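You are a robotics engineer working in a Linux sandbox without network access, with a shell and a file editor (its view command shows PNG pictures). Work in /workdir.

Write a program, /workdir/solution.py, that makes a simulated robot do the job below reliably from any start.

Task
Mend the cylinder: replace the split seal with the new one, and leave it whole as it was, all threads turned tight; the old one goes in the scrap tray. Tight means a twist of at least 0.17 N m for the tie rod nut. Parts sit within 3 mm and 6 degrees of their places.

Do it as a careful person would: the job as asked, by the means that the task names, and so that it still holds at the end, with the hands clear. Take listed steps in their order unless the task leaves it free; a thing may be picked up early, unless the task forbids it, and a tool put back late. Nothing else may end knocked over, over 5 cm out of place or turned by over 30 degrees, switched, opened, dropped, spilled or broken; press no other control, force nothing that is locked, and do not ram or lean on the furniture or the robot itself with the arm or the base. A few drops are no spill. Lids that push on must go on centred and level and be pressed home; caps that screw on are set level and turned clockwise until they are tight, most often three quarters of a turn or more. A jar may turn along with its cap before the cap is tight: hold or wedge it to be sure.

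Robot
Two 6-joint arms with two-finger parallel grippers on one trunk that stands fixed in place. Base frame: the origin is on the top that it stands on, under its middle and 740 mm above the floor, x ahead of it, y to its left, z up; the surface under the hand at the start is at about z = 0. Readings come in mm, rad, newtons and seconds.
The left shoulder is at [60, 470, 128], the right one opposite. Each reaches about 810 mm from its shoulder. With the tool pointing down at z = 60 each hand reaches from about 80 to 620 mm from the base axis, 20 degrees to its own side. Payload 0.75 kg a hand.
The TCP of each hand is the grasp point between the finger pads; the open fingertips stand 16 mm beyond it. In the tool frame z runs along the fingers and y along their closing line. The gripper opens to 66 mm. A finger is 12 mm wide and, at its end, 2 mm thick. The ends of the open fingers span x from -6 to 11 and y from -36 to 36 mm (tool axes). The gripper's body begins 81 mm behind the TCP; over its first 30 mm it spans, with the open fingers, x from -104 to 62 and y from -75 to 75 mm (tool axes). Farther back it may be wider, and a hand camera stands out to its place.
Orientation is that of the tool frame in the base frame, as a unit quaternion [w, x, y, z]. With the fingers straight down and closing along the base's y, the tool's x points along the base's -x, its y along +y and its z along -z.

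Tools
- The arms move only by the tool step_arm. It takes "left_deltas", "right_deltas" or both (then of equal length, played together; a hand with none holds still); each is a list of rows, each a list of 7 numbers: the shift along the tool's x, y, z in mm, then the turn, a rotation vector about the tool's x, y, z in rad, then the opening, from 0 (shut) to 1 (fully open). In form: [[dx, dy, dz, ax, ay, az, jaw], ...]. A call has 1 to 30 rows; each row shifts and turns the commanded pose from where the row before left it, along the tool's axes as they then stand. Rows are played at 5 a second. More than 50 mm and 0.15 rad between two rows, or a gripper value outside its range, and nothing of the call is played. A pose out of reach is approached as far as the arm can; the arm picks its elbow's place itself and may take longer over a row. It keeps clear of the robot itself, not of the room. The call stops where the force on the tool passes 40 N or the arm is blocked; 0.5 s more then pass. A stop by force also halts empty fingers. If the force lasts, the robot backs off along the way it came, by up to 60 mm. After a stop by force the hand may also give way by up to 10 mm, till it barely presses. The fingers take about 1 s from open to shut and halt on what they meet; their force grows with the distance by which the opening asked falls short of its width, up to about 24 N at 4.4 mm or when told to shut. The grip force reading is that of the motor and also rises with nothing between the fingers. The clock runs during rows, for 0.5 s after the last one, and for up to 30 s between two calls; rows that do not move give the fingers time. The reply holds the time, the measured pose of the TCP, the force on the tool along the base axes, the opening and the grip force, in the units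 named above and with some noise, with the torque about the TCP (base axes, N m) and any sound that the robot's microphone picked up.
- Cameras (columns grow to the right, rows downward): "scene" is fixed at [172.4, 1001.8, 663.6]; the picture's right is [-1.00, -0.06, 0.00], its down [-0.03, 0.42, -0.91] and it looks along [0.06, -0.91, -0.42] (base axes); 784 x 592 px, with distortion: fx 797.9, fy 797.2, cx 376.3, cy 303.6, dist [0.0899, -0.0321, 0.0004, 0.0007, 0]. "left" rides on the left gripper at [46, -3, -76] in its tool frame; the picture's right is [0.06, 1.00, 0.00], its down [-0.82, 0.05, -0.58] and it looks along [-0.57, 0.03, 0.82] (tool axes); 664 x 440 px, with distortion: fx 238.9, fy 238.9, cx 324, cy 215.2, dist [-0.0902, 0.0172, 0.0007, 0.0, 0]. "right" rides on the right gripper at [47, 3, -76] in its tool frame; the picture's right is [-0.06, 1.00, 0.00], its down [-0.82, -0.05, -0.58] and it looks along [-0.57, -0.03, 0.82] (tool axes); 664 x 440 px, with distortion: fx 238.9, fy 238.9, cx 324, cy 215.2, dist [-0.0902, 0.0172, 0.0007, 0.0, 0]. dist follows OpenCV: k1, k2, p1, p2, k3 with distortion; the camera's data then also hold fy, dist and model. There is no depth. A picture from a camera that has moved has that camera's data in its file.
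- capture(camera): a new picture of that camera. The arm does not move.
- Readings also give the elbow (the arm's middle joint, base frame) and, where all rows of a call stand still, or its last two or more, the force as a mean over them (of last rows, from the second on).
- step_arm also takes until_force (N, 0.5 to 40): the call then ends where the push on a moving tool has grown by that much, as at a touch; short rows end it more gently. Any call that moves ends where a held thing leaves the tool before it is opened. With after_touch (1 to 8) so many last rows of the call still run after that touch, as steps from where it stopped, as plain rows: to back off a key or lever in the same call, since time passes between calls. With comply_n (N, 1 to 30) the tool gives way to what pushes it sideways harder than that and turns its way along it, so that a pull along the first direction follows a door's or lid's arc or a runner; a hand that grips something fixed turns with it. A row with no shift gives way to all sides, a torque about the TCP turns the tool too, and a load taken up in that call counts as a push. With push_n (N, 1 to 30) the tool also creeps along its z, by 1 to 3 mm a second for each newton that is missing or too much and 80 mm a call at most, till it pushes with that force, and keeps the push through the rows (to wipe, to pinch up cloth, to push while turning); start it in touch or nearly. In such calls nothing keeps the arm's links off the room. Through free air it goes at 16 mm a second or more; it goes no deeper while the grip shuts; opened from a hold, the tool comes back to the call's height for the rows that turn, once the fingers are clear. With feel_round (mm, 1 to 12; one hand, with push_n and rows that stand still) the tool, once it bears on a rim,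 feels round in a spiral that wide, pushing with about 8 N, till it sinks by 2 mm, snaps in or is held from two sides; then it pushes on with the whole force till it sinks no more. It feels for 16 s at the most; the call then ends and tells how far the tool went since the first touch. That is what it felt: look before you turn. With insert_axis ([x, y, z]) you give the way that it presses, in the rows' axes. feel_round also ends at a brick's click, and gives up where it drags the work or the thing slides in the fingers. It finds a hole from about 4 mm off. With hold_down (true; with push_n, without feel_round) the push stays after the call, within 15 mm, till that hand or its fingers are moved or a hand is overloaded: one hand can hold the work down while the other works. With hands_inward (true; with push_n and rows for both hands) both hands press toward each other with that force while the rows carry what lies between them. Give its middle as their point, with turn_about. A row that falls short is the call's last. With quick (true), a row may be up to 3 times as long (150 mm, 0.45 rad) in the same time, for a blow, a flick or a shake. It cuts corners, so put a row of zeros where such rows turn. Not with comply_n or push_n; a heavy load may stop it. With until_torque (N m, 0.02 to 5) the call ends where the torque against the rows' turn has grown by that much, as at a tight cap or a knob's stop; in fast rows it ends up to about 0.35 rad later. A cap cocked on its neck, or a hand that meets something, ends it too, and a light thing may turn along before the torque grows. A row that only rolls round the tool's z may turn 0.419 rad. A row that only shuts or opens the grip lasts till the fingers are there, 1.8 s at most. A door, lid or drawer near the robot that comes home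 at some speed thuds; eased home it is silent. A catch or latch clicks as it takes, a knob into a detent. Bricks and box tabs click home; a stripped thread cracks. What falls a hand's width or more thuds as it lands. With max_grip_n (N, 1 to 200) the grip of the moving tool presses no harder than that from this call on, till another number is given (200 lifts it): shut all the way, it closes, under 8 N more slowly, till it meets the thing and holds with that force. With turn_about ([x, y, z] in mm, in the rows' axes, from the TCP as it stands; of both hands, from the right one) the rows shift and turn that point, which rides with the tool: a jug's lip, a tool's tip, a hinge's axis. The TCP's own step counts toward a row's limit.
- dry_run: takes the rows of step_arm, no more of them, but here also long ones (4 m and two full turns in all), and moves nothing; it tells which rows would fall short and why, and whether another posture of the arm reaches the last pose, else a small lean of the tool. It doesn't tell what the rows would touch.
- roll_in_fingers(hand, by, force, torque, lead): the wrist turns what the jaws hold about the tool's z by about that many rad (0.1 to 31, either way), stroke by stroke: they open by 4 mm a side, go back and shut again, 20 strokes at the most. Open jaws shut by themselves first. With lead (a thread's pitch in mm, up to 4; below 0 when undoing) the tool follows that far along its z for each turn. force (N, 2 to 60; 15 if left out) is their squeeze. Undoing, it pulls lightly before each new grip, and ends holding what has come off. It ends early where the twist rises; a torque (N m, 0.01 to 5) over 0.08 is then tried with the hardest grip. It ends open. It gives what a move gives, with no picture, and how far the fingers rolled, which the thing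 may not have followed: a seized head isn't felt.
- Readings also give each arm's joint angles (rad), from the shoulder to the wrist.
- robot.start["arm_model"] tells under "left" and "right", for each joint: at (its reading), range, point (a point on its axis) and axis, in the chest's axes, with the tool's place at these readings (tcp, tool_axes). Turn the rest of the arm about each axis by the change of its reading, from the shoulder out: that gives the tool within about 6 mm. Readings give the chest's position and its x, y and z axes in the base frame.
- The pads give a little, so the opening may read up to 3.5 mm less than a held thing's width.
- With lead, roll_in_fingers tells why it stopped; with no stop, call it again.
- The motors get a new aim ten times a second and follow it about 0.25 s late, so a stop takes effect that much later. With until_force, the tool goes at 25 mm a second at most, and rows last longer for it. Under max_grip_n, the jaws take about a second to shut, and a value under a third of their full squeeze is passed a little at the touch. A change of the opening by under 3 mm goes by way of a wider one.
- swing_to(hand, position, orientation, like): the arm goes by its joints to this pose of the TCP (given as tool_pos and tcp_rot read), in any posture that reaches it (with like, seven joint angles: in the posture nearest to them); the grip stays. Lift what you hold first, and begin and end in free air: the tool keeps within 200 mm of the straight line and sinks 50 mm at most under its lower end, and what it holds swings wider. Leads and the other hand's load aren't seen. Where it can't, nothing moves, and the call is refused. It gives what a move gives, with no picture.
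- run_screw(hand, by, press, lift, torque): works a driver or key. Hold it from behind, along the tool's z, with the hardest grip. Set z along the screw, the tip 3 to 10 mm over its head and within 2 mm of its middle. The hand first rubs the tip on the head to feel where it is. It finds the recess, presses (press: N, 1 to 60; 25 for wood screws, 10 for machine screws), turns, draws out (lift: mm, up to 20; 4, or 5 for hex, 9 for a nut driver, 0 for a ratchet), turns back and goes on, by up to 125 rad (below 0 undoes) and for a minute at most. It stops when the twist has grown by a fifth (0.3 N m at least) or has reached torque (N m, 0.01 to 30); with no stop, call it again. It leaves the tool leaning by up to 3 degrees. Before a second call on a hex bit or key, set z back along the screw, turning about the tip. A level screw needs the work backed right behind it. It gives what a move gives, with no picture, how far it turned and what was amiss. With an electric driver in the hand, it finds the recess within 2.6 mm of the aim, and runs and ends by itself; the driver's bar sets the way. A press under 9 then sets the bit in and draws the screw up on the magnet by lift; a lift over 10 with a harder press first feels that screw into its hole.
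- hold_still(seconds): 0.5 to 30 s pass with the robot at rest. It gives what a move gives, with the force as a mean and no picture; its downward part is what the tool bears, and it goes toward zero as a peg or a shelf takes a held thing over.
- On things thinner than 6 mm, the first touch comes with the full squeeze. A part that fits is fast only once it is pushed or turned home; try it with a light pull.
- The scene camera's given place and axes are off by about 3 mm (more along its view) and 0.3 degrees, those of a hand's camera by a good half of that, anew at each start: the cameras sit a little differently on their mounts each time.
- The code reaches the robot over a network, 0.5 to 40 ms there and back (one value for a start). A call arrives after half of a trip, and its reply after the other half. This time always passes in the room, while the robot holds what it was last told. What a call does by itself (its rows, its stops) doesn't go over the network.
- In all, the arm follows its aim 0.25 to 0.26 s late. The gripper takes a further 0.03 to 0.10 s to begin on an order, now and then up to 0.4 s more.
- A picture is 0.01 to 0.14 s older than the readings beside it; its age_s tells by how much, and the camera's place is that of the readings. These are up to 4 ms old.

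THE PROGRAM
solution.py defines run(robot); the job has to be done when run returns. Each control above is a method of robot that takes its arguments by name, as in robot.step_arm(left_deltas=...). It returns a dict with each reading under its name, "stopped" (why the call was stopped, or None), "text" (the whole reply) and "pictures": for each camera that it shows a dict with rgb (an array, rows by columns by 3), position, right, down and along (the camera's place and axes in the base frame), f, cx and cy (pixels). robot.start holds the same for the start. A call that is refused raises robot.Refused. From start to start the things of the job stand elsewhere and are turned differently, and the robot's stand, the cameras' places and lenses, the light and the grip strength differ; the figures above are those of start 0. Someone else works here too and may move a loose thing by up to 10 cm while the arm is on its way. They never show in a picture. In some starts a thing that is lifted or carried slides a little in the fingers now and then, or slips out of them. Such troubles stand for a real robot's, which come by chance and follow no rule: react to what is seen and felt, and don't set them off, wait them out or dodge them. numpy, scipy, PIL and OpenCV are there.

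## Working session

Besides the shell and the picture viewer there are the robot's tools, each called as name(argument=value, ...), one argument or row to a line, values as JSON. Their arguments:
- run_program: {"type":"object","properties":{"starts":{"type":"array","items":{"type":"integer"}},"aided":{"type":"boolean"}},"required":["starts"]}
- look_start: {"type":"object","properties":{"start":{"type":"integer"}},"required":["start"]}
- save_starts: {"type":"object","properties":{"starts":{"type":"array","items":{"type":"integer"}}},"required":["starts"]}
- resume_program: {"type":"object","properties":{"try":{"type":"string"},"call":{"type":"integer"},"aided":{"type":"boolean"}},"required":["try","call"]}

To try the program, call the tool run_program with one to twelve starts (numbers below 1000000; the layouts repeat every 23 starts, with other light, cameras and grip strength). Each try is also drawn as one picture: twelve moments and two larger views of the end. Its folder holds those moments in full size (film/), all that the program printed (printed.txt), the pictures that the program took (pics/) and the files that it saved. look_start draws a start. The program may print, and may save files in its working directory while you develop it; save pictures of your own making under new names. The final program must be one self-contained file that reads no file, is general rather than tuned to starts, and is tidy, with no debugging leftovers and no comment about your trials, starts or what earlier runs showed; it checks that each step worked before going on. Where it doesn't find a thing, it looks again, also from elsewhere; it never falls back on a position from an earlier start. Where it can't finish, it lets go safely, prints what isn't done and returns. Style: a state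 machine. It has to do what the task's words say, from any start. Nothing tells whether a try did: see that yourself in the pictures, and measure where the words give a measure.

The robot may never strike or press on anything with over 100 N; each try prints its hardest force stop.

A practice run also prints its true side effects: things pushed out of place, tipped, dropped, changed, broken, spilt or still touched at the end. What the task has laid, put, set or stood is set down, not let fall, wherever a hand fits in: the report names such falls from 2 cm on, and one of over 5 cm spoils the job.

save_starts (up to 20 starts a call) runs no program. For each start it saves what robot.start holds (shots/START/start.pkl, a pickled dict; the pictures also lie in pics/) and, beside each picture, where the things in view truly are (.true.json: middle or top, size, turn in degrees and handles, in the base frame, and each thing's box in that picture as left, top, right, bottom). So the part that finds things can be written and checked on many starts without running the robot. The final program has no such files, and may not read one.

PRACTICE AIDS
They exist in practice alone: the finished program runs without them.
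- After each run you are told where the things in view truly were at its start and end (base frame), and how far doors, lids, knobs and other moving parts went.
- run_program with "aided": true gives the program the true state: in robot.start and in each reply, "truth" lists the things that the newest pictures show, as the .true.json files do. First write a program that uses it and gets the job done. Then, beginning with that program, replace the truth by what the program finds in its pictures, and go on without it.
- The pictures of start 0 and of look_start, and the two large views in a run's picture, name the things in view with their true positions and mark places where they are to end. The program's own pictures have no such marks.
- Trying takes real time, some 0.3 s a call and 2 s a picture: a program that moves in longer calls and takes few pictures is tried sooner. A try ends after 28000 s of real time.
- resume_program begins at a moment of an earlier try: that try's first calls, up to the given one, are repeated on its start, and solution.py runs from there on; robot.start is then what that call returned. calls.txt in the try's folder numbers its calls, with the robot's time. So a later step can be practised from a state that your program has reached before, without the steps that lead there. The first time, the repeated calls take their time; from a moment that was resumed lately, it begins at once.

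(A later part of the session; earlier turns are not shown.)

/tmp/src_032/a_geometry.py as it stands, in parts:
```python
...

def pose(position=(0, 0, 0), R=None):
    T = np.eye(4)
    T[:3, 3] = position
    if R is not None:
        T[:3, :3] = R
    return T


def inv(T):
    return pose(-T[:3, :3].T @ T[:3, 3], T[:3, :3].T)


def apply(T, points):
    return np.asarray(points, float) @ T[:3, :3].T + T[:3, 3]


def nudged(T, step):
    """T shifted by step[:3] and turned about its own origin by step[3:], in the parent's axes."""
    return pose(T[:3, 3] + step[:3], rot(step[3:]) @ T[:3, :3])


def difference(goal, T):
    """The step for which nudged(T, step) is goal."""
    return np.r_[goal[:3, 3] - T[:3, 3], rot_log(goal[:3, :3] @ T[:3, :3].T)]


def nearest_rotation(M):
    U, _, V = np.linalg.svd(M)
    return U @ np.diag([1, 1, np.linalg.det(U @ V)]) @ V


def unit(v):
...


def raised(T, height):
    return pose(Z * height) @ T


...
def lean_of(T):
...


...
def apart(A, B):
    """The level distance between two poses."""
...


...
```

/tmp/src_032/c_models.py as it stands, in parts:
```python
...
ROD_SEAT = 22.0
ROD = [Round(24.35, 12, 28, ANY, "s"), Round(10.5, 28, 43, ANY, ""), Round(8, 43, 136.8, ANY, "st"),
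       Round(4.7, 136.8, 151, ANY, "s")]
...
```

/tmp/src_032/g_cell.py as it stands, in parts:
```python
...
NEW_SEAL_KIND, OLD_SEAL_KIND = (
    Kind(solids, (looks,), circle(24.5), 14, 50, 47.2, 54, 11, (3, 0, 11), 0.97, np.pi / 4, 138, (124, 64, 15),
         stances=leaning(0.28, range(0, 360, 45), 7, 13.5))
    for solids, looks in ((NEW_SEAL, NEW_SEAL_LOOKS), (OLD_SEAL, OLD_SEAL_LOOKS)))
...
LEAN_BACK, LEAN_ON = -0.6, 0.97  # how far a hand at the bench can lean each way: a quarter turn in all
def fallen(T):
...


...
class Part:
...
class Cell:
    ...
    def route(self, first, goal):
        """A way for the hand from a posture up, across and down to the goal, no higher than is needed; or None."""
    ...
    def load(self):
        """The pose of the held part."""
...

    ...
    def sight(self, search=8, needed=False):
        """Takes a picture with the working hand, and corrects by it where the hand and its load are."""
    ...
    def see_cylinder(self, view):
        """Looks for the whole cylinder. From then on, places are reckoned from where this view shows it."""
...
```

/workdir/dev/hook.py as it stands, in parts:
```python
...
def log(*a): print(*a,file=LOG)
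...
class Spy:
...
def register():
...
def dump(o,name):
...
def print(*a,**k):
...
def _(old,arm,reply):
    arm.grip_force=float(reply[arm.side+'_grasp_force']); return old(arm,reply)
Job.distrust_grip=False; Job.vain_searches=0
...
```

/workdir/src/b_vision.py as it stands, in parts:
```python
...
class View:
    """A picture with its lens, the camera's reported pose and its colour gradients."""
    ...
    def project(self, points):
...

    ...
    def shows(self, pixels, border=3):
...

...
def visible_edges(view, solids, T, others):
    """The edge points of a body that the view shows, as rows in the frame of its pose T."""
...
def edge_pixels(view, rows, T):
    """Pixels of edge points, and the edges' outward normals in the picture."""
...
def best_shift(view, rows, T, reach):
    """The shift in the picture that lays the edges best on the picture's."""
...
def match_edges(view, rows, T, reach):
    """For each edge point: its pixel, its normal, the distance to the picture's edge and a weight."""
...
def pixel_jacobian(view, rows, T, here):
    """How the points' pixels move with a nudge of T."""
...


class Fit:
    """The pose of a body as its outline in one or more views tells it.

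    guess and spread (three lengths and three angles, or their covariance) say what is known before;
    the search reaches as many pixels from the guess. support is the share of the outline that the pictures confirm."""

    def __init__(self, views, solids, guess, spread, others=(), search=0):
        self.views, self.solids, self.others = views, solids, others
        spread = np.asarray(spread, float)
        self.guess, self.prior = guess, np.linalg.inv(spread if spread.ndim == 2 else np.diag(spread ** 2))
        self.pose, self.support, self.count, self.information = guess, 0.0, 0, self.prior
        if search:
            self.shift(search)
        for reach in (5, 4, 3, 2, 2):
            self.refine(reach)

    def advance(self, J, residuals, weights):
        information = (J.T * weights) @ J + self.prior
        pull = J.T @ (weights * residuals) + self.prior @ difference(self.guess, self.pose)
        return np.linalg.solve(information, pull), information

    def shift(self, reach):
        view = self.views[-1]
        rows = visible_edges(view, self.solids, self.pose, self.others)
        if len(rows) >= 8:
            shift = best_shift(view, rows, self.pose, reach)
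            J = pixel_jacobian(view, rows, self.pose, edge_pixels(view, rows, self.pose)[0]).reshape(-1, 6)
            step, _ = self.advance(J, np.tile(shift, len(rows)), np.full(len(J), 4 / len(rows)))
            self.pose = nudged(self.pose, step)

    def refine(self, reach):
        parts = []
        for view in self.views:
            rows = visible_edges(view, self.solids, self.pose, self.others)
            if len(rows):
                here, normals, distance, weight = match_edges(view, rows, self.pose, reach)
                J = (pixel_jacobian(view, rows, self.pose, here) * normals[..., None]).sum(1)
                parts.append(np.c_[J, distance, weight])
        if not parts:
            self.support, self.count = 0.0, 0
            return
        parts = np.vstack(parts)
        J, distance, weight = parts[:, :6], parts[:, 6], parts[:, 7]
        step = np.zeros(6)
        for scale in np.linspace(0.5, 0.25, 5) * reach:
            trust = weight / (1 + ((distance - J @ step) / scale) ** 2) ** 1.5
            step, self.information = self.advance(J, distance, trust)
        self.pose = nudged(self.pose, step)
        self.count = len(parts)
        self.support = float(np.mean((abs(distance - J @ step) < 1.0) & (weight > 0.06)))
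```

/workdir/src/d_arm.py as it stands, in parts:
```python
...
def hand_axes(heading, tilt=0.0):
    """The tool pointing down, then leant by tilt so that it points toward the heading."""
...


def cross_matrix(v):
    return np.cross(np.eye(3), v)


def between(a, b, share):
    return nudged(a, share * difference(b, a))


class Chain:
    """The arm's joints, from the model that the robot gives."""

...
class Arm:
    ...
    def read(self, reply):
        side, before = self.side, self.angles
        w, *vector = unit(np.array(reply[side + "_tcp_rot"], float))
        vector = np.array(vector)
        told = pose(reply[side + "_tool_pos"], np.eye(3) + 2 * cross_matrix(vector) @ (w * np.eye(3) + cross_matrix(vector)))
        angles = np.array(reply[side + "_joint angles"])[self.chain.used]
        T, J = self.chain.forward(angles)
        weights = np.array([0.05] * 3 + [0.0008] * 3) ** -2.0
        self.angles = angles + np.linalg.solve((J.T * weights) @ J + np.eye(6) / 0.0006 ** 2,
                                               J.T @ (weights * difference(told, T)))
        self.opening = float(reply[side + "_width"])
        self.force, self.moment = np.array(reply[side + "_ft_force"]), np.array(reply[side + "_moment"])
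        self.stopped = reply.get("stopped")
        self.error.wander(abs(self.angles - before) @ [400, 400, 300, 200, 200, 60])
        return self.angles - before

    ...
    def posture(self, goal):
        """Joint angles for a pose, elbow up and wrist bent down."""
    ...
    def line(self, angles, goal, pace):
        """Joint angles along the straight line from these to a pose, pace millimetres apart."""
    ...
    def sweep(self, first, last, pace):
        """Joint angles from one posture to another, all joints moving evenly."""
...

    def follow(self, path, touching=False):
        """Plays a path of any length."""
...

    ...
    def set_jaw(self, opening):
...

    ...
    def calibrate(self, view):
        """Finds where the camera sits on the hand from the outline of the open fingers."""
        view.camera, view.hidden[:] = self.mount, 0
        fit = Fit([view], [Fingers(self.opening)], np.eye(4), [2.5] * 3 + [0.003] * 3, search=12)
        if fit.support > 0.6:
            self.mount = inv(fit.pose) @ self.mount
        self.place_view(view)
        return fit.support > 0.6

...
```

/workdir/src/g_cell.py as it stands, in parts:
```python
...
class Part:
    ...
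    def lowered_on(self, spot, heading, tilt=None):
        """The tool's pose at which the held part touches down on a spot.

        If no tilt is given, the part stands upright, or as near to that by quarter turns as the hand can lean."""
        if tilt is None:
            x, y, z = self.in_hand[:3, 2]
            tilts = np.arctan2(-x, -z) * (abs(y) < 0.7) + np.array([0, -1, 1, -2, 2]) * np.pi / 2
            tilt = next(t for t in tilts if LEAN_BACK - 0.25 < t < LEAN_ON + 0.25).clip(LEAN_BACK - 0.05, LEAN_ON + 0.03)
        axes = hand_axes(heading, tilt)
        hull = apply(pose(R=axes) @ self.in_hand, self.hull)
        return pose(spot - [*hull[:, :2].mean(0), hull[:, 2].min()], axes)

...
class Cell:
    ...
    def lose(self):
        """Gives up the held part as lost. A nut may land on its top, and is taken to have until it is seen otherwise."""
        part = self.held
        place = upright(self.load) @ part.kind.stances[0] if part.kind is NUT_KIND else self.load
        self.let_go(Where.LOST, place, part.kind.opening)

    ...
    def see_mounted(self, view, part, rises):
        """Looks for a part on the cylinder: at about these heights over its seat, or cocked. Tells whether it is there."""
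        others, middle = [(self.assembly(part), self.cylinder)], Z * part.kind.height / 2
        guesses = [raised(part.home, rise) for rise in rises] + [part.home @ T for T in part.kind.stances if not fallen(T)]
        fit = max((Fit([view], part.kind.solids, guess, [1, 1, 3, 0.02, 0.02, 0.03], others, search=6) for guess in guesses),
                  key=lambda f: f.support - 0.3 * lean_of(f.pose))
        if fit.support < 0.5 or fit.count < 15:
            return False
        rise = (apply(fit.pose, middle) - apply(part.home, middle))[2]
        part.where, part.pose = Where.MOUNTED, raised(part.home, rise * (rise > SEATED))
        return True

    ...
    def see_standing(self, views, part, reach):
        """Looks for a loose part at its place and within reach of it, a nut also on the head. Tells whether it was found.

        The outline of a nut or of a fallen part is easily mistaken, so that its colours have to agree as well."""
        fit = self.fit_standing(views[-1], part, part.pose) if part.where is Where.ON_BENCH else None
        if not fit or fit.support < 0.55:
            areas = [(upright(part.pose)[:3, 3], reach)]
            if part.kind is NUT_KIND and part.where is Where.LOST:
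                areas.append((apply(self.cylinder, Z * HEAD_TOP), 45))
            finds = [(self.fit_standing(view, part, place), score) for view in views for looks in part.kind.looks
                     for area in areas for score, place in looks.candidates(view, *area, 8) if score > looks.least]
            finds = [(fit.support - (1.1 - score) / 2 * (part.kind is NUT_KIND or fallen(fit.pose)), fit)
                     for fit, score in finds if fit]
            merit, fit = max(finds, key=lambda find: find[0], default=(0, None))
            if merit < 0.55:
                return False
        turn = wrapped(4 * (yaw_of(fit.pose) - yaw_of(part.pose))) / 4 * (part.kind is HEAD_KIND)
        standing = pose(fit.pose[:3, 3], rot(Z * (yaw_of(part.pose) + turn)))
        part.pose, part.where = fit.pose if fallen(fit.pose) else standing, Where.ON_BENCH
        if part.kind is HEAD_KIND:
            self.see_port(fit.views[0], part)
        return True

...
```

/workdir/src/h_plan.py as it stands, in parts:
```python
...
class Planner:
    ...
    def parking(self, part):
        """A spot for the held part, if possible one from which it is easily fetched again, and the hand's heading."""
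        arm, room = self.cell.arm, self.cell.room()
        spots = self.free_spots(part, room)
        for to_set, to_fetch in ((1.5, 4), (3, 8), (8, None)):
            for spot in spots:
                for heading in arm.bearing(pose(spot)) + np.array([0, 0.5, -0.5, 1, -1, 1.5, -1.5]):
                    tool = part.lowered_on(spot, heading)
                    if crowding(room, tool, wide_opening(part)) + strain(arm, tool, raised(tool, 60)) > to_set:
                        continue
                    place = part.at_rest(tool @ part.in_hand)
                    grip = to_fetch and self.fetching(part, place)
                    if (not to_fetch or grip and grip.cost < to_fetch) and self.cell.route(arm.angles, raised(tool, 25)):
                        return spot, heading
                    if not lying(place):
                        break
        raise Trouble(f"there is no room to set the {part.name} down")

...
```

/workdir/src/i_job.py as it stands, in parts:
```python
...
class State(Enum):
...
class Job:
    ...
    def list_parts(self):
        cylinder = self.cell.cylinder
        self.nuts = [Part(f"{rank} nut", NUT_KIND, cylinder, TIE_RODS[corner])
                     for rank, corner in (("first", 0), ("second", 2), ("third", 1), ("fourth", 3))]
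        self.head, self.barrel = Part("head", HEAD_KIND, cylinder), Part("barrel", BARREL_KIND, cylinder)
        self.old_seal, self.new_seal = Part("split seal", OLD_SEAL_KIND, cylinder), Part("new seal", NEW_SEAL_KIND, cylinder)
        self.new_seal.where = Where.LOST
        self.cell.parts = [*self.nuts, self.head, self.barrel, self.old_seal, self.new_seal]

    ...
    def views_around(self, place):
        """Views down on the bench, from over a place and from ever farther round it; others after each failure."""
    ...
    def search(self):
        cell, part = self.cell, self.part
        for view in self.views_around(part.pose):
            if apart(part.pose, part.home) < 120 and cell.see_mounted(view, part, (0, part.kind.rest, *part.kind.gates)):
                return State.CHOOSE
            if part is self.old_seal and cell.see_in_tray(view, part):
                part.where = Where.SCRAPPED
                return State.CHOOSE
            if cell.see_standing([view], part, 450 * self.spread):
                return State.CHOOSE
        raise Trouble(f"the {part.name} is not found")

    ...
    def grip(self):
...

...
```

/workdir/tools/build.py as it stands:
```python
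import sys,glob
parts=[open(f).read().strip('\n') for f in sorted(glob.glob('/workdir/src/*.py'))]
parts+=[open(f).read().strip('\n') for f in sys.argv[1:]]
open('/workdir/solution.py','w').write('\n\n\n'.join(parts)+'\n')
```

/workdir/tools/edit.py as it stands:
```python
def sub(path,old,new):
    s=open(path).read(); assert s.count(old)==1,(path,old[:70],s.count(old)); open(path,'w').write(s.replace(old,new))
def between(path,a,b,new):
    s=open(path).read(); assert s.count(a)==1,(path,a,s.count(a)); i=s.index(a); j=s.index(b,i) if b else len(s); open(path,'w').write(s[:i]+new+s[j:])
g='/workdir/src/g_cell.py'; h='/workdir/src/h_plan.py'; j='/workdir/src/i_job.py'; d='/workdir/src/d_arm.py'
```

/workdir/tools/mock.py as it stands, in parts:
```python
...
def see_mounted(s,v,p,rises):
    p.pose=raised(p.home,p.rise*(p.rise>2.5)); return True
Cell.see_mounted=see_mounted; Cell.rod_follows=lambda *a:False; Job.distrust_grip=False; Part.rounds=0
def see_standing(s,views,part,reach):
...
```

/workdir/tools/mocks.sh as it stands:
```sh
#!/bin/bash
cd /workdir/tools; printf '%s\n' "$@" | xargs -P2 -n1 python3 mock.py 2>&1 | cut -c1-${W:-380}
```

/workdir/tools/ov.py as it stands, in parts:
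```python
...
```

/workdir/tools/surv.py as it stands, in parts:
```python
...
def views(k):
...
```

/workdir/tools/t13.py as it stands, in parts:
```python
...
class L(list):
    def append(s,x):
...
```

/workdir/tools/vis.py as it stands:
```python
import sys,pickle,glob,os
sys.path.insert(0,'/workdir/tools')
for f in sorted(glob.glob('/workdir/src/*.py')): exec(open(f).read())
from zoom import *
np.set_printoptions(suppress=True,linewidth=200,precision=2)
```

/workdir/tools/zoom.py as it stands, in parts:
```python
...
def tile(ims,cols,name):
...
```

```bash
cd /workdir; cat > /tmp/e2.py <<'E'
import sys,re; sys.path.insert(0,'/workdir/tools')
from edit import *
b='/workdir/src/b_vision.py'
between(b,'class Fit:',None,'''class Fit:
    """The pose of a body as its outline in a view tells it.

    guess and spread (three lengths and three angles, or their covariance) say what is known before; the search
    reaches as many pixels from the guess. support is the share of the outline that the picture confirms."""

    def __init__(self, view, solids, guess, spread, others, search):
        self.view, self.solids, self.others = view, solids, others
        spread = np.asarray(spread, float)
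        self.guess, self.prior = guess, np.linalg.inv(spread if spread.ndim == 2 else np.diag(spread ** 2))
        self.pose, self.support, self.count, self.information = guess, 0.0, 0, self.prior
        self.shift(search)
        for reach in (5, 4, 3, 2, 2):
            self.refine(reach)

    def advance(self, J, residuals, weights):
        information = (J.T * weights) @ J + self.prior
        pull = J.T @ (weights * residuals) + self.prior @ difference(self.guess, self.pose)
        return np.linalg.solve(information, pull), information

    def shift(self, reach):
        view = self.view
        rows = visible_edges(view, self.solids, self.pose, self.others)
        if len(rows) >= 8:
            shift = best_shift(view, rows, self.pose, reach)
            J = pixel_jacobian(view, rows, self.pose, edge_pixels(view, rows, self.pose)[0]).reshape(-1, 6)
            step, _ = self.advance(J, np.tile(shift, len(rows)), np.full(len(J), 4 / len(rows)))
            self.pose = nudged(self.pose, step)

    def refine(self, reach):
        view = self.view
        rows = visible_edges(view, self.solids, self.pose, self.others)
        self.support, self.count = 0.0, len(rows)
        if not self.count:
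            return
        here, normals, distance, weight = match_edges(view, rows, self.pose, reach)
        J = (pixel_jacobian(view, rows, self.pose, here) * normals[..., None]).sum(1)
        step = np.zeros(6)
        for scale in np.linspace(0.5, 0.25, 5) * reach:
            trust = weight / (1 + ((distance - J @ step) / scale) ** 2) ** 1.5
            step, self.information = self.advance(J, distance, trust)
        self.pose = nudged(self.pose, step)
        self.support = float(np.mean((abs(distance - J @ step) < 1.0) & (weight > 0.06)))
''')
for f in (g,d,j):
    s=open(f).read(); open(f,'w').write(s.replace('Fit([view],','Fit(view,').replace('fit.views[0]','fit.view'))
sub(d,'[2.5] * 3 + [0.003] * 3, search=12)','[2.5] * 3 + [0.003] * 3, [], search=12)')
sub(d,'''        w, *vector = unit(np.array(reply[side + "_tcp_rot"], float))
        vector = np.array(vector)
        told = pose(reply[side + "_tool_pos"], np.eye(3) + 2 * cross_matrix(vector) @ (w * np.eye(3) + cross_matrix(vector)))
''','''        told = pose(reply[side + "_tool_pos"], quaternion_axes(reply[side + "_tcp_rot"]))
''')
sub(d,'''def cross_matrix(v):
    return np.cross(np.eye(3), v)


def between(a, b, share):
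    return nudged(a, share * difference(b, a))


''','')
a='/workdir/src/a_geometry.py'
sub(a,'''def pose(position''','''def cross_matrix(v):
    return np.cross(np.eye(3), v)


def quaternion_axes(quaternion):
    w, *vector = unit(np.array(quaternion, float))
    return np.eye(3) + 2 * cross_matrix(vector) @ (w * np.eye(3) + cross_matrix(vector))


def pose(position''')
sub(a,'''def nearest_rotation''','''def between(a, b, share):
    return nudged(a, share * difference(b, a))


def nearest_rotation''')
sub(g,'''            tilt = next(t for t in tilts if LEAN_BACK - 0.25 < t < LEAN_ON + 0.25).clip(LEAN_BACK - 0.05, LEAN_ON + 0.03)
''','''            tilt = next(t for t in tilts if LEAN_BACK - 0.25 < t < LEAN_ON + 0.25)
            tilt = tilt.clip(LEAN_BACK - 0.05, LEAN_ON + 0.03)
''')
sub(g,'''A nut may land on its top, and is taken to have until it is seen otherwise.''','''A nut is taken to have landed on its top until it is seen otherwise.''')
sub(g,'''        stayed, lifted = (Fit(view, ROD, T, [1, 1, 1, 0.01, 0.01, 0.001], others, search=3)
                          for T in (raised(self.cylinder, ROD_SEAT), self.load @ pose(Z * (ROD_SEAT - self.held.kind.seat))))
''','''        places = raised(self.cylinder, ROD_SEAT), self.load @ pose(Z * (ROD_SEAT - self.held.kind.seat))
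        stayed, lifted = (Fit(view, ROD, T, [1, 1, 1, 0.01, 0.01, 0.001], others, search=3) for T in places)
''')
sub(g,'''        """Looks for a part on the cylinder: at about these heights over its seat, or cocked. Tells whether it is there."""''',
'''        """Whether a part is on the cylinder, at about these heights over its seat or cocked. Notes its height."""''')
sub(g,'''        guesses = [raised(part.home, rise) for rise in rises] + [part.home @ T for T in part.kind.stances if not fallen(T)]
        fit = max((Fit(view, part.kind.solids, guess, [1, 1, 3, 0.02, 0.02, 0.03], others, search=6) for guess in guesses),
                  key=lambda f: f.support - 0.3 * lean_of(f.pose))
''','''        guesses = [raised(part.home, rise) for rise in rises]
        guesses += [part.home @ T for T in part.kind.stances if not fallen(T)]
        fits = [Fit(view, part.kind.solids, T, [1, 1, 3, 0.02, 0.02, 0.03], others, search=6) for T in guesses]
        fit = max(fits, key=lambda f: f.support - 0.3 * lean_of(f.pose))
''')
sub(g,'''Looks for a loose part at its place and within reach of it, a nut also on the head. Tells whether it was found.''',
'''Whether a loose part is found at its place or within reach of it, a nut also on the head. Notes where.''')
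sub(h,'''                    if (not to_fetch or grip and grip.cost < to_fetch) and self.cell.route(arm.angles, raised(tool, 25)):
''','''                    handy = not to_fetch or grip and grip.cost < to_fetch
                    if handy and self.cell.route(arm.angles, raised(tool, 25)):
''')
sub(j,'''        self.old_seal, self.new_seal = Part("split seal", OLD_SEAL_KIND, cylinder), Part("new seal", NEW_SEAL_KIND, cylinder)
''','''        self.old_seal = Part("split seal", OLD_SEAL_KIND, cylinder)
        self.new_seal = Part("new seal", NEW_SEAL_KIND, cylinder)
''')
sub(j,'''        for view in self.views_around(part.pose):
            if apart(part.pose, part.home) < 120 and cell.see_mounted(view, part, (0, part.kind.rest, *part.kind.gates)):
''','''        rises = (0, part.kind.rest, *part.kind.gates)
        for view in self.views_around(part.pose):
            if apart(part.pose, part.home) < 120 and cell.see_mounted(view, part, rises):
''')
sub('/workdir/tools/mock.py','Part.rounds=0','Part.rounds=0; Job.vain_searches=0')
sub('/workdir/dev/hook.py',"arm.grip_force=float(reply[arm.side+'_grasp_force']);","arm.grip_force=float(reply[arm.side+'_grasp_force']); arm.reply=reply;")
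E
python3 /tmp/e2.py; awk 'length>120{print FILENAME": "FNR": "$0}' src/*.py; cd tools; time python3 regress.py 032_start146 032_start147 032_start148; cd ..; time tools/mocks.sh 24 25/3/2 26/4/0/2 27/5/0/1 28/6/2/2 29/7/1/2
```

```text
total 91 odd 0
OK  24/None cyl [ 247. -104.] tray [ 247. -396.] seal [ 135. -218.] steps 90 link 55  elbow 0.99 cpu 30
    GRIP split seal r [241. -99.] h-45 t1.0; SCRAP split seal r [ 248. -398.] h120 t0.6; FETCH new seal r [ 139. -224.] h120 t1.0; FIT new seal r [217. -74.] h-45 t1.0
OK  25/3 cyl [ 235. -100.] tray [ 147. -255.] seal [100. -40.] steps 98 link 50  elbow 0.95 cpu 33
    GRIP split seal r [230. -95.] h-45 t1.0; SCRAP split seal r [ 149. -255.] h165 t0.6; moved new seal [ 41. -87.]; FETCH new seal l [104. -33.] h-120 t1.0; FETCH new seal r [ 45. -93.] h-60 t0.4; PARK new seal r [ 247. -470.] h0 t0.4; FETCH new seal r [ 238. -463.] h-75 t1.0; FIT new seal r [205. -70.] h-45 t1.0; moved head [ 314. -540.]
BAD 26/4 cyl [242.  -2.] tray [ 366. -185.] seal [382.  76.] steps 96 link 78  elbow 0.74 cpu 27
    ['Setback: neither hand can get at the nut 1.', 'Setback: neither hand can get at the nut 1.', 'Not done: nut 4 (fetch), nut 3 (fetch), nut 2 (fetch), nut 1 (search)']
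    FELL nut 1 [-130.   20.   11.] lean 0.0 az 0; FETCH nut 1 l [180. 145.] h16 t0.0; FETCH nut 1 l [180. 145.] h16 t0.0; FETCH nut 1 l [105.  77.] h-83 t0.0; FETCH nut 1 l [105.  77.] h-83 t0.0; FETCH nut 1 l [105.  77.] h-83 t0.0; FETCH nut 1 l [105.  77.] h-83 t0.0; FETCH nut 1 l [105.  77.] h-83 t0.0; FETCH nut 1 l [105.  77.] h-83 t0.0; FETCH nut 1 l [105.  77.] h-83 t0.0;
OK  27/5 cyl [237.   3.] tray [ 347. -243.] seal [133.  98.] steps 118 link 63  elbow 0.69 cpu 41
    FELL nut 1 [-41. 198.  11.] lean 3.1 az -125; FETCH nut 1 l [240. 160.] h-3 t0.0; FETCH nut 1 l [201. 205.] h-135 t1.0; PARK nut 1 l [247. 163.] h26 t0.6; FETCH nut 1 l [231. 156.] h-154 t0.6; PARK nut 1 l [234. 190.] h0 t1.0; FETCH nut 1 l [240. 190.] h0 t0.0; FIT nut 1 l [265.  31.] h-65 t0.0; FELL nut 2 [ -19. -105.   11.] lean 1.6 az -55; FETCH nut 2 r [ 240. -140.] h4 
BAD 28/6 cyl [ 249. -101.] tray [ 262. -295.] seal [109.  41.] steps 400 link 35  elbow 0.65 cpu 62
    ['Setback: neither hand can get at the nut 3.', 'Setback: neither hand can get at the nut 3.']
    moved head [ 349. -494.]; FELL nut 1 [-63. 120.  11.] lean 1.6 az 156; FETCH nut 1 r [ 120. -185.] h107 t0.0; moved nut 1 [133. -43.]; FETCH nut 1 l [188.  26.] h66 t0.4; FETCH nut 1 r [123. -35.] h66 t0.0; PARK nut 1 r [ 331. -488.] h-89 t0.0; FETCH nut 1 r [ 340. -485.] h1 t0.6; PARK nut 1 r [ 405. -461.] h88 t1.0; FETCH nut 1 r [ 405. -455.] h88 t0.0; FIT nut 1 r [277. -
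OK  29/7 cyl [ 238. -102.] tray [ 289. -381.] seal [258.  26.] steps 136 link 42  elbow 1.07 cpu 69
    moved new seal [322.   3.]; FELL nut 1 [-100.   -3.   11.] lean 0.0 az 0; FETCH nut 1 r [ 105. -185.] h110 t0.0; FETCH nut 1 r [ 134. -107.] h-150 t0.4; PARK nut 1 r [ 133. -242.] h129 t0.4; FETCH nut 1 r [ 135. -245.] h129 t0.0; FIT nut 1 r [266. -74.] h63 t0.0; FELL nut 2 [-96.  -9.  11.] lean 3.1 az 179; FETCH nut 2 r [ 210. -245.] h-1 t0.0; FETCH nut 2 r [ 137. -115.] h
real	0m11.626s
user	0m11.238s
sys	0m0.188s

real	2m25.776s
user	4m8.077s
sys	0m15.355s
```

```bash
cd /workdir; python3 - <<'E'
import cv2,glob,numpy as np
fs=sorted(glob.glob('runs/032_start146/film/*.png')); print([ (f.split('/')[-1],cv2.imread(f).shape) for f in fs])
ims=[cv2.imread(f) for f in fs]
cv2.imwrite('v/a.png',np.vstack([np.hstack(ims[0:2]),np.hstack([ims[3],ims[5]])]))
E
```

```text
[('00_0s.png', (400, 640, 3)), ('01_50s.png', (400, 640, 3)), ('02_95s.png', (400, 640, 3)), ('03_156s.png', (400, 640, 3)), ('04_247s.png', (400, 640, 3)), ('05_385s.png', (400, 640, 3)), ('06_537s.png', (400, 640, 3)), ('07_703s.png', (400, 640, 3)), ('08_869s.png', (400, 640, 3)), ('09_1070s.png', (400, 640, 3)), ('10_1318s.png', (400, 640, 3)), ('11_1578s.png', (400, 640, 3))]
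```

View /workdir/v/a.png

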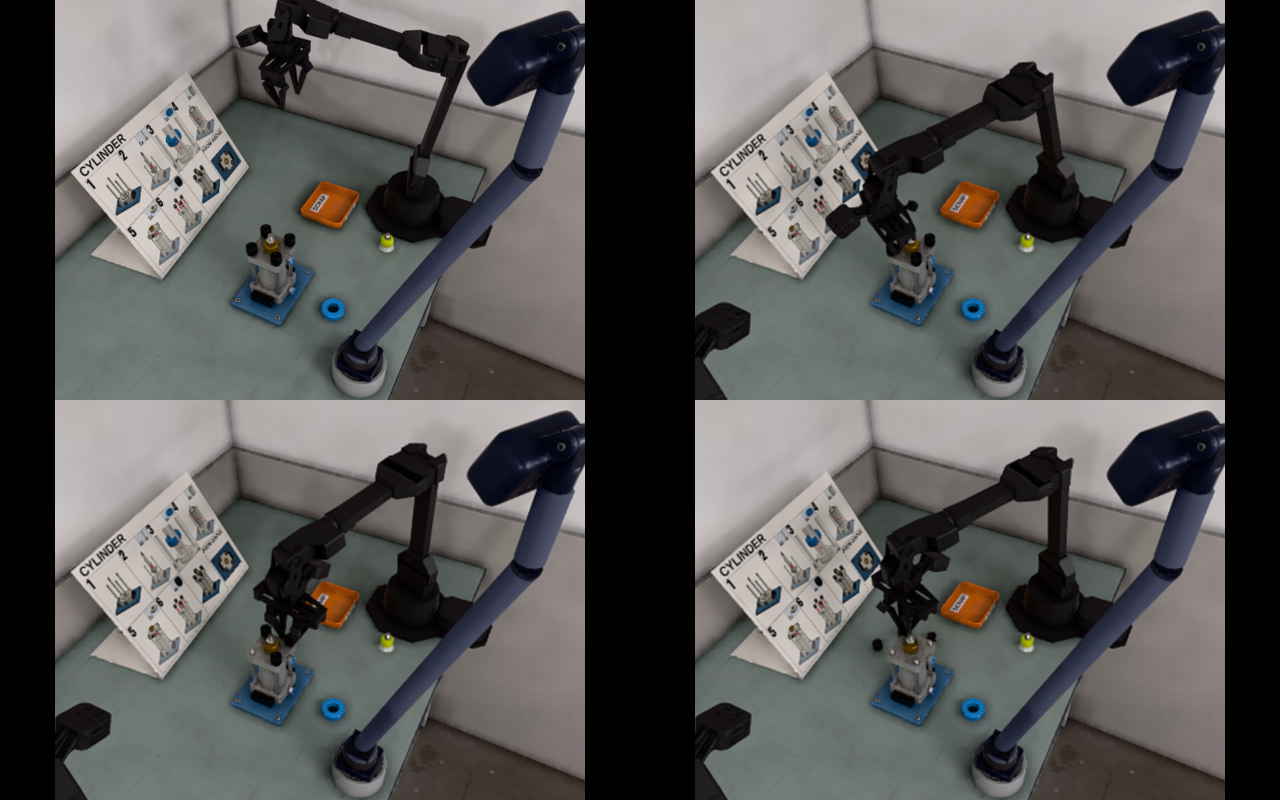

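```bash
cd /workdir; cat > dev/shape.py <<'E'
def run(robot):
    global R
    register(); R=Spy(robot); job=Job(R); job.step(State.SURVEY); cell=job.cell; arm=cell.arms[0]; cell.arm=arm
    v=View(R.capture(camera='scene')['pictures']['scene']); C=cell.cylinder; cell.see_cylinder(v); cam=C@inv(cell.cylinder)@v.camera; cell.cylinder=C
    out=[]
    base=arm.posture(pose([300,330,250],hand_axes(-.5)))
    def shot(q):
        arm.follow(arm.sweep(arm.angles,q,30)); pic=R.capture(camera='scene')['pictures']['scene']; out.append((dict(pic),cam,arm.tool,arm.opening,arm.angles))
    arm.set_jaw(30)
    for tw in np.linspace(-2.75,2.75,8): shot(np.r_[base[:5],tw])
    q=arm.posture(pose([300,380,280],hand_axes(1.4,.5)))
    arm.set_jaw(30)
    for tw in q[5]+np.arange(-7,8)*np.pi/4:
        if abs(tw)<3: shot(np.r_[q[:5],tw])
    arm.set_jaw(66); shot(q); arm.set_jaw(30)
    try:
        q=arm.posture(pose([330,420,380],hand_axes(1.6,1.9))); shot(q); shot(q+np.r_[0,0,0,0,0,-np.sign(q[5])*1.57])
    except Trouble as e: log(e)
    pickle.dump(out,open('shape.pkl','wb'))
E
python3 tools/build.py dev/hook.py dev/shape.py
```

```text
(no output)
```

run_program(
  starts=[146],
  aided=true,
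)

```text
start 146: the program crashed; ended at 8 s after 3 calls; force stops 0; side effects: none; picture: runs/033_start146/film.png
truly, at the start (base frame, mm): piston rod middle [243.0, -100.0, 98.0], turned -90.0 degrees; new seal middle [102.0, -105.0, 7.0], turned -154.0 degrees; cylinder barrel middle [243.0, -100.0, 74.0], turned -90.0 degrees; cylinder head middle [237.0, -100.0, 129.0], turned -90.0 degrees; tie rod nut middle [215.0, -72.0, 143.0], turned -90.0 degrees; tie rod nut middle [271.0, -72.0, 143.0], turned -90.0 degrees; tie rod nut middle [215.0, -128.0, 143.0], turned -90.0 degrees; tie rod nut middle [271.0, -128.0, 143.0], turned -90.0 degrees; scrap tray top [243.0, -390.0, 4.0], turned -90.0 degrees; bellows cup middle [348.0, 445.0, 15.0], turned -90.0 degrees; bellows cup middle [348.0, 510.0, 15.0], turned -90.0 degrees; brass stem nut middle [278.0, 445.0, 7.0], turned -90.0 degrees; scrap tray middle [243.0, -390.0, 11.0], turned -90.0 degrees; brass stem nut middle [278.0, 510.0, 7.0], turned -90.0 degrees; backing plate middle [206.0, 450.0, 16.0], turned -90.0 degrees; bellows cup middle [348.0, 380.0, 15.0], turned -90.0 degrees
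truly, at the end (base frame, mm): piston rod middle [243.0, -100.0, 98.0], turned -90.0 degrees; new seal middle [102.0, -105.0, 7.0], turned -154.0 degrees; cylinder barrel middle [243.0, -100.0, 74.0], turned -90.0 degrees; cylinder head middle [237.0, -100.0, 129.0], turned -90.0 degrees; tie rod nut middle [215.0, -72.0, 143.0], turned -90.0 degrees; tie rod nut middle [271.0, -72.0, 143.0], turned -90.0 degrees; tie rod nut middle [215.0, -128.0, 143.0], turned -90.0 degrees; tie rod nut middle [271.0, -128.0, 143.0], turned -90.0 degrees; scrap tray top [243.0, -390.0, 4.0], turned -90.0 degrees; backing plate middle [206.0, 450.0, 16.0], turned -90.0 degrees; brass stem nut middle [278.0, 380.0, 7.0], turned -90.0 degrees; brass stem nut middle [278.0, 445.0, 7.0], turned -90.0 degrees; scrap tray middle [243.0, -390.0, 11.0], turned -90.0 degrees; bellows cup middle [348.0, 380.0, 15.0], turned -90.0 degrees; plate rest middle [206.0, 450.0, 6.0], turned -90.0 degrees; bellows cup middle [348.0, 445.0, 15.0], turned -90.0 degrees
Traceback (most recent call last):
  File "solution.py", line 2341, in run
    register(); R=Spy(robot); job=Job(R); job.step(State.SURVEY); cell=job.cell; arm=cell.arms[0]; cell.arm=arm
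                                          ~~~~~~~~^^^^^^^^^^^^^^
  File "solution.py", line 2253, in <lambda>
    old=getattr(cls,name); setattr(cls,name,lambda *a,**k: f(old,*a,**k))
                                                           ~^^^^^^^^^^^^
  File "solution.py", line 2263, in _
    n=len(job.failures); new=old(job,state)
                             ~~~^^^^^^^^^^^
  File "solution.py", line 1779, in step
    return getattr(self, state.name.lower())()
           ~~~~~~~~~~~~~~~~~~~~~~~~~~~~~~~~~^^
  File "solution.py", line 1802, in survey
    views = [view for view in views if cell.see_cylinder(view)][-1:]
                                       ~~~~~~~~~~~~~~~~~^^^^^^
  File "solution.py", line 2253, in <lambda>
    old=getattr(cls,name); setattr(cls,name,lambda *a,**k: f(old,*a,**k))
                                                           ~^^^^^^^^^^^^
  File "solution.py", line 2272, in _
    ok=old(cell,view); t=R.true('piston rod')
  File "solution.py", line 1421, in see_cylinder
    fit = Fit(view, WHOLE, guess, [8, 8, 3, 0.004, 0.004, 0.1], search=8)
  File "solution.py", line 2277, in _init
    def _init(s,*a,**k): _Fit(s,*a,**k); FITS.append(s)
                         ~~~~^^^^^^^^^^
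TypeError: Fit.__init__() missing 1 required positional argument: 'others'
```

```bash
cd /workdir; python3 - <<'E'
import sys; sys.path.insert(0,'/workdir/tools')
from edit import *
b='/workdir/src/b_vision.py'
sub(b,'spread, others, search):','spread, others=(), search=8):')
sub(d,'[0.003] * 3, [], search=12)','[0.003] * 3, search=12)')
E
grep -n "Fit(" src/*.py; python3 tools/build.py dev/hook.py dev/shape.py
```

```text
src/d_arm.py:296:        fit = Fit(view, [Fingers(self.opening)], np.eye(4), [2.5] * 3 + [0.003] * 3, search=12)
src/d_arm.py:306:        fit = Fit(view, solids, T, to_body @ self.error.doubt(self.angles) @ to_body.T, others, search)
src/g_cell.py:374:            return Fit(view, solids, start, spread, others, search=6)
src/g_cell.py:386:        stayed, lifted = (Fit(view, ROD, T, [1, 1, 1, 0.01, 0.01, 0.001], others, search=3) for T in places)
src/g_cell.py:394:        fits = [Fit(view, part.kind.solids, T, [1, 1, 3, 0.02, 0.02, 0.03], others, search=6) for T in guesses]
src/g_cell.py:406:                fit = Fit(view, WHOLE, guess, [8, 8, 3, 0.004, 0.004, 0.1], search=8)
src/g_cell.py:429:        fit = Fit(view, [Round(24, 0, 14, ANY, "th", bore=13)], upright(seal.pose, TRAY_FLOOR),
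src/g_cell.py:470:            return Fit(view, kind.solids, T, [5, 5, 2.5, lean, lean, turn], others, search=14)
```

run_program(
  starts=[146],
  aided=true,
)

```text
start 146: the program ran to its end; ended at 96 s after 57 calls; force stops 0; side effects: none; picture: runs/034_start146/film.png
truly, at the start (base frame, mm): piston rod middle [243.0, -100.0, 98.0], turned -90.0 degrees; new seal middle [102.0, -105.0, 7.0], turned -154.0 degrees; cylinder barrel middle [243.0, -100.0, 74.0], turned -90.0 degrees; cylinder head middle [237.0, -100.0, 129.0], turned -90.0 degrees; tie rod nut middle [215.0, -72.0, 143.0], turned -90.0 degrees; tie rod nut middle [271.0, -72.0, 143.0], turned -90.0 degrees; tie rod nut middle [215.0, -128.0, 143.0], turned -90.0 degrees; tie rod nut middle [271.0, -128.0, 143.0], turned -90.0 degrees; scrap tray top [243.0, -390.0, 4.0], turned -90.0 degrees; bellows cup middle [348.0, 445.0, 15.0], turned -90.0 degrees; bellows cup middle [348.0, 510.0, 15.0], turned -90.0 degrees; brass stem nut middle [278.0, 445.0, 7.0], turned -90.0 degrees; scrap tray middle [243.0, -390.0, 11.0], turned -90.0 degrees; brass stem nut middle [278.0, 510.0, 7.0], turned -90.0 degrees; backing plate middle [206.0, 450.0, 16.0], turned -90.0 degrees; bellows cup middle [348.0, 380.0, 15.0], turned -90.0 degrees
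truly, at the end (base frame, mm): piston rod middle [243.0, -100.0, 98.0], turned -90.0 degrees; new seal middle [102.0, -105.0, 7.0], turned -154.0 degrees; cylinder barrel middle [243.0, -100.0, 74.0], turned -90.0 degrees; cylinder head middle [237.0, -100.0, 129.0], turned -90.0 degrees; tie rod nut middle [215.0, -72.0, 143.0], turned -90.0 degrees; tie rod nut middle [271.0, -72.0, 143.0], turned -90.0 degrees; tie rod nut middle [215.0, -128.0, 143.0], turned -90.0 degrees; tie rod nut middle [271.0, -128.0, 143.0], turned -90.0 degrees; scrap tray top [243.0, -390.0, 4.0], turned -90.0 degrees; bellows cup middle [348.0, 380.0, 15.0], turned -90.0 degrees; brass stem nut middle [278.0, 380.0, 7.0], turned -90.0 degrees; bellows cup middle [348.0, 445.0, 15.0], turned -90.0 degrees; brass stem nut middle [278.0, 445.0, 7.0], turned -90.0 degrees; backing plate middle [206.0, 450.0, 16.0], turned -90.0 degrees; scrap tray middle [243.0, -390.0, 11.0], turned -90.0 degrees; plate rest middle [206.0, 450.0, 6.0], turned -90.0 degrees
```

```bash
cd /workdir/tools; cat > /tmp/t5.py <<'E'
import sys; sys.path.insert(0,'/workdir/tools')
from replay import *
D=pickle.load(open('/workdir/runs/034_start146/shape.pkl','rb')); print(len(D))
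G=np.mgrid[-130:91:2,-100:101:2,-260:21:2].astype(float); P=G.reshape(3,-1).T; miss=np.zeros(len(P)); ims=[]
for pic,cam,tool,op,q in D:
    v=View(pic); v.camera=cam; dark=cv2.dilate(np.uint8(v.grey<60),np.ones((3,3)))
    px=v.project(apply(tool,P)); u,w=np.round(px).astype(int).clip(0,[783,591]).T
    if op<40: miss+=v.shows(px)&(dark[w,u]==0)
    im=np.uint8(255*(v.rgb[...,::-1]/255)**.5).copy(); c=v.project(apply(tool,[[0,0,-100]]))[0].astype(int)
    for ax,col in zip(np.eye(3),((0,0,255),(0,255,0),(255,0,0))):
        a,b=v.project(apply(tool,[[0,0,-81],[0,0,-81]+ax*(81 if ax[2] else 62 if ax[0] else 75)])).astype(int); cv2.line(im,tuple(a),tuple(b),col,1)
    im=cv2.copyMakeBorder(im,200,200,200,200,0); ims.append(im[c[1]+40:c[1]+360,c[0]+40:c[0]+360])
ims+=[ims[0]*0]*(20-len(ims))
cv2.imwrite('/workdir/v/a.png',np.vstack([np.hstack(ims[k:k+5]) for k in (0,5,10,15)]))
V=(miss<=1).reshape(G.shape[1:]); np.save('/tmp/V.npy',V)
out=[]
for z0 in range(-260,0,20):
    s=V[:,:,(z0+260)//2:(z0+280)//2].any(2); im=cv2.cvtColor(cv2.resize(np.uint8(255-s*200),None,fx=2,fy=2,interpolation=0),cv2.COLOR_GRAY2BGR)
    for k in (-100,-50,0,50): cv2.line(im,(0,130+k),(202,130+k),(0,0,255),1); cv2.line(im,(100+k,0),(100+k,222),(0,200,0),1)
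    out.append(cv2.putText(im,str(z0),(5,215),0,.5,(255,0,0)))
out.append(out[0]*0)
cv2.imwrite('/workdir/v/b.png',np.vstack([np.hstack(out[:7]),np.hstack(out[7:])]))
E
python3 /tmp/t5.py
```

```text
17
```

View /workdir/v/a.png

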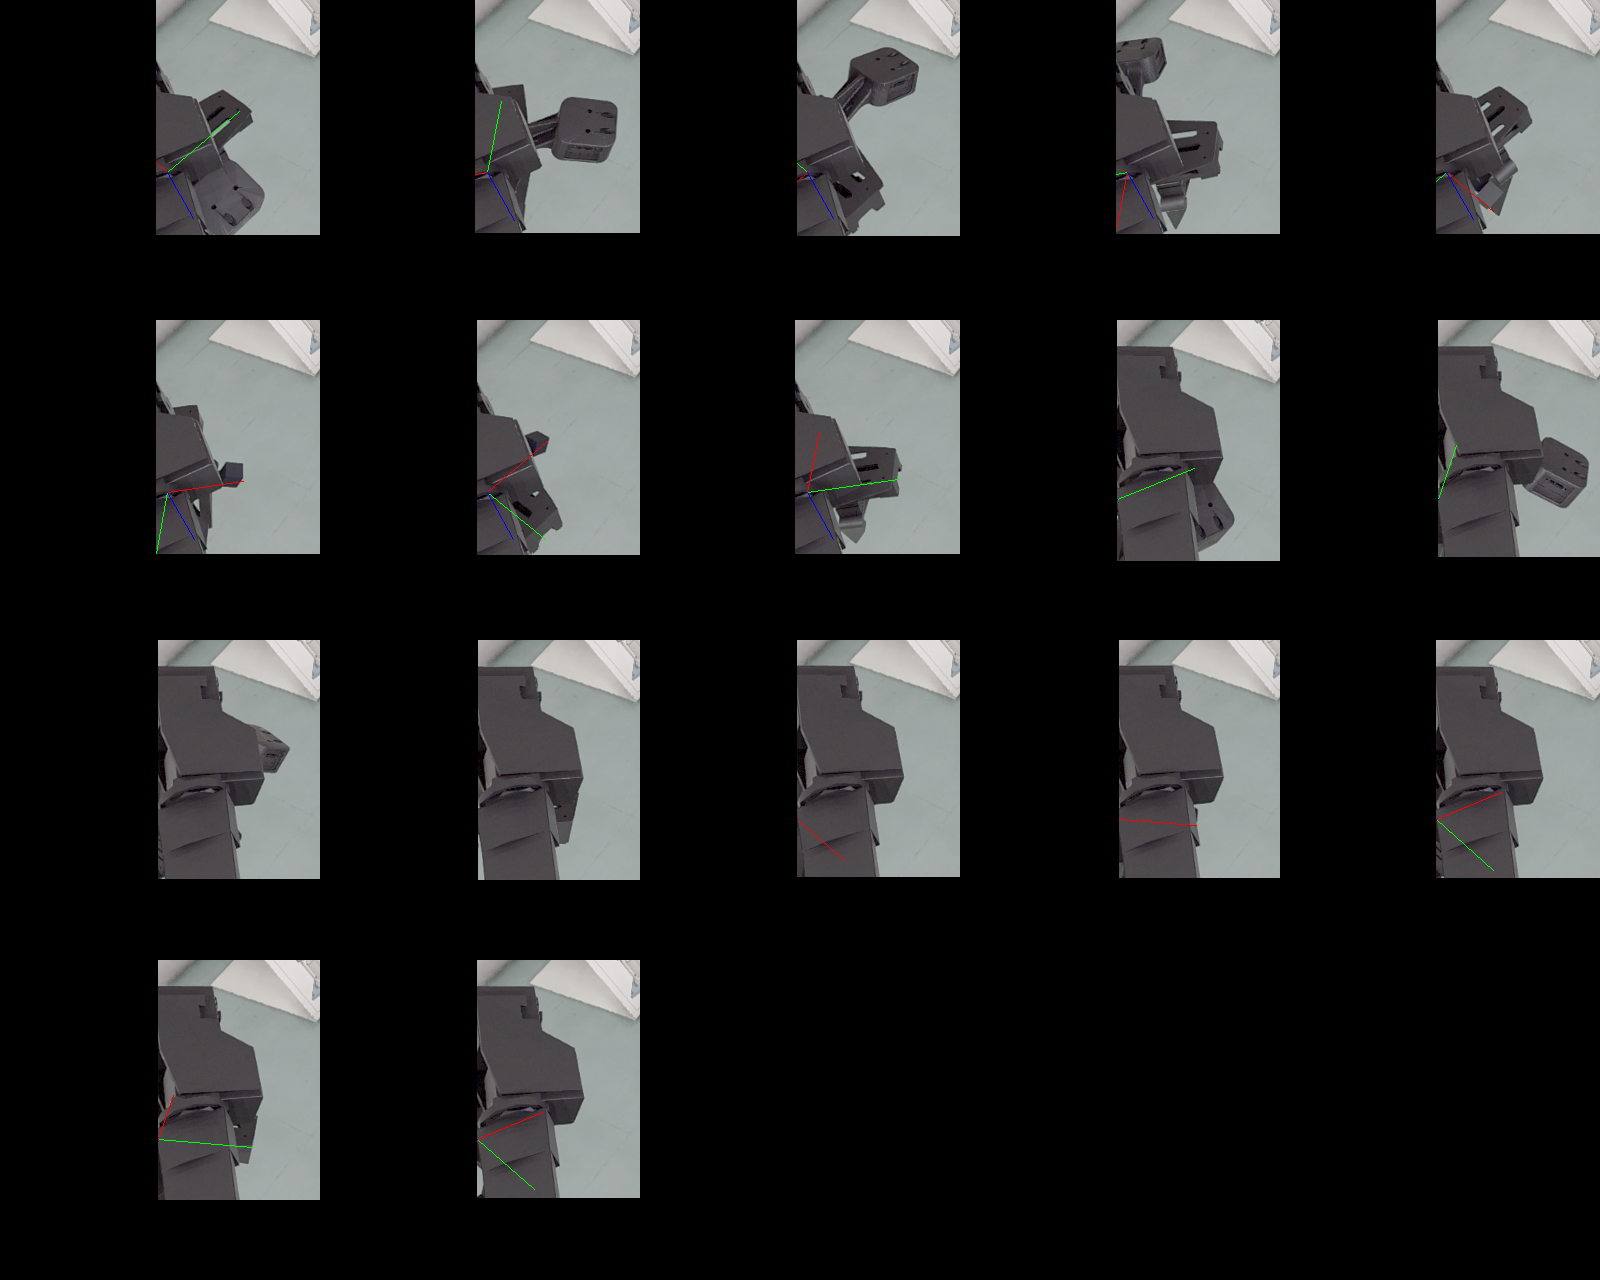

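View /workdir/v/b.png

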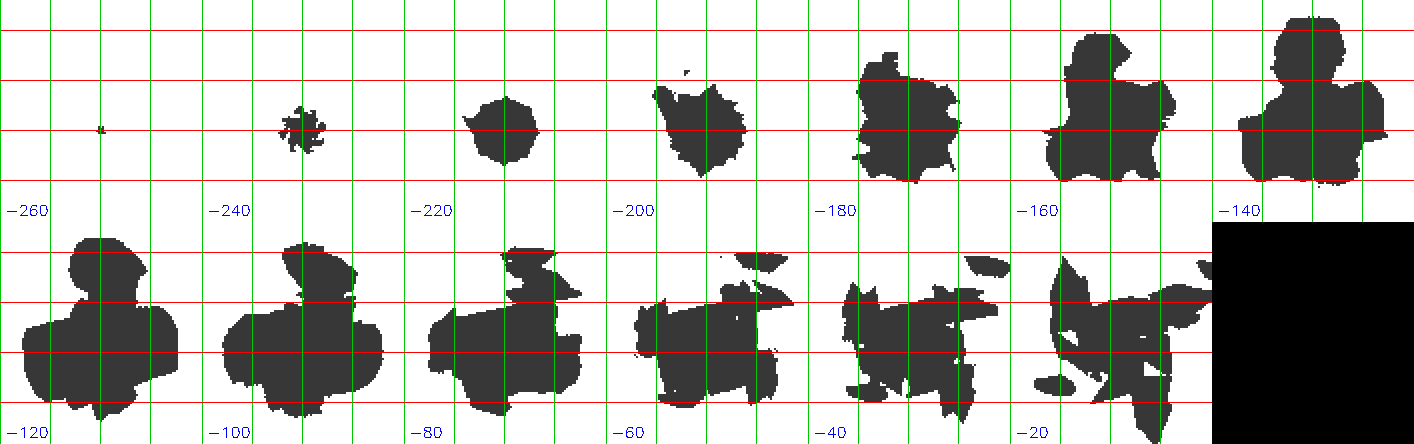

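```bash
cd /workdir; cat > dev/shape.py <<'E'
def run(robot):
    global R
    register(); R=Spy(robot); job=Job(R); job.step(State.SURVEY); cell=job.cell; eye,arm=cell.arms
    out=[]
    eye.follow(eye.sweep(eye.angles,eye.posture(pose([230,130,280],hand_axes(-1.25,.97))),30))
    base=arm.posture(pose([290,-40,215],hand_axes(1.)))
    def shot(q):
        arm.follow(arm.sweep(arm.angles,q,30)); pic=R.capture(camera='left')['pictures']['left']; cell.arm=arm; cell.sight(20); out.append((dict(pic),eye.tool@eye.mount,arm.tool,arm.opening,arm.angles))
    arm.set_jaw(30)
    for tw in np.linspace(-2.9,2.9,14): shot(np.r_[base[:5],tw])
    q=arm.posture(pose([260,-120,290],hand_axes(1.5,1.1)))
    for tw in (-2,-1,0,1,2): shot(np.r_[q[:5],tw])
    pickle.dump(out,open('shape.pkl','wb'))
E
python3 tools/build.py dev/hook.py dev/shape.py
```

```text
(no output)
```

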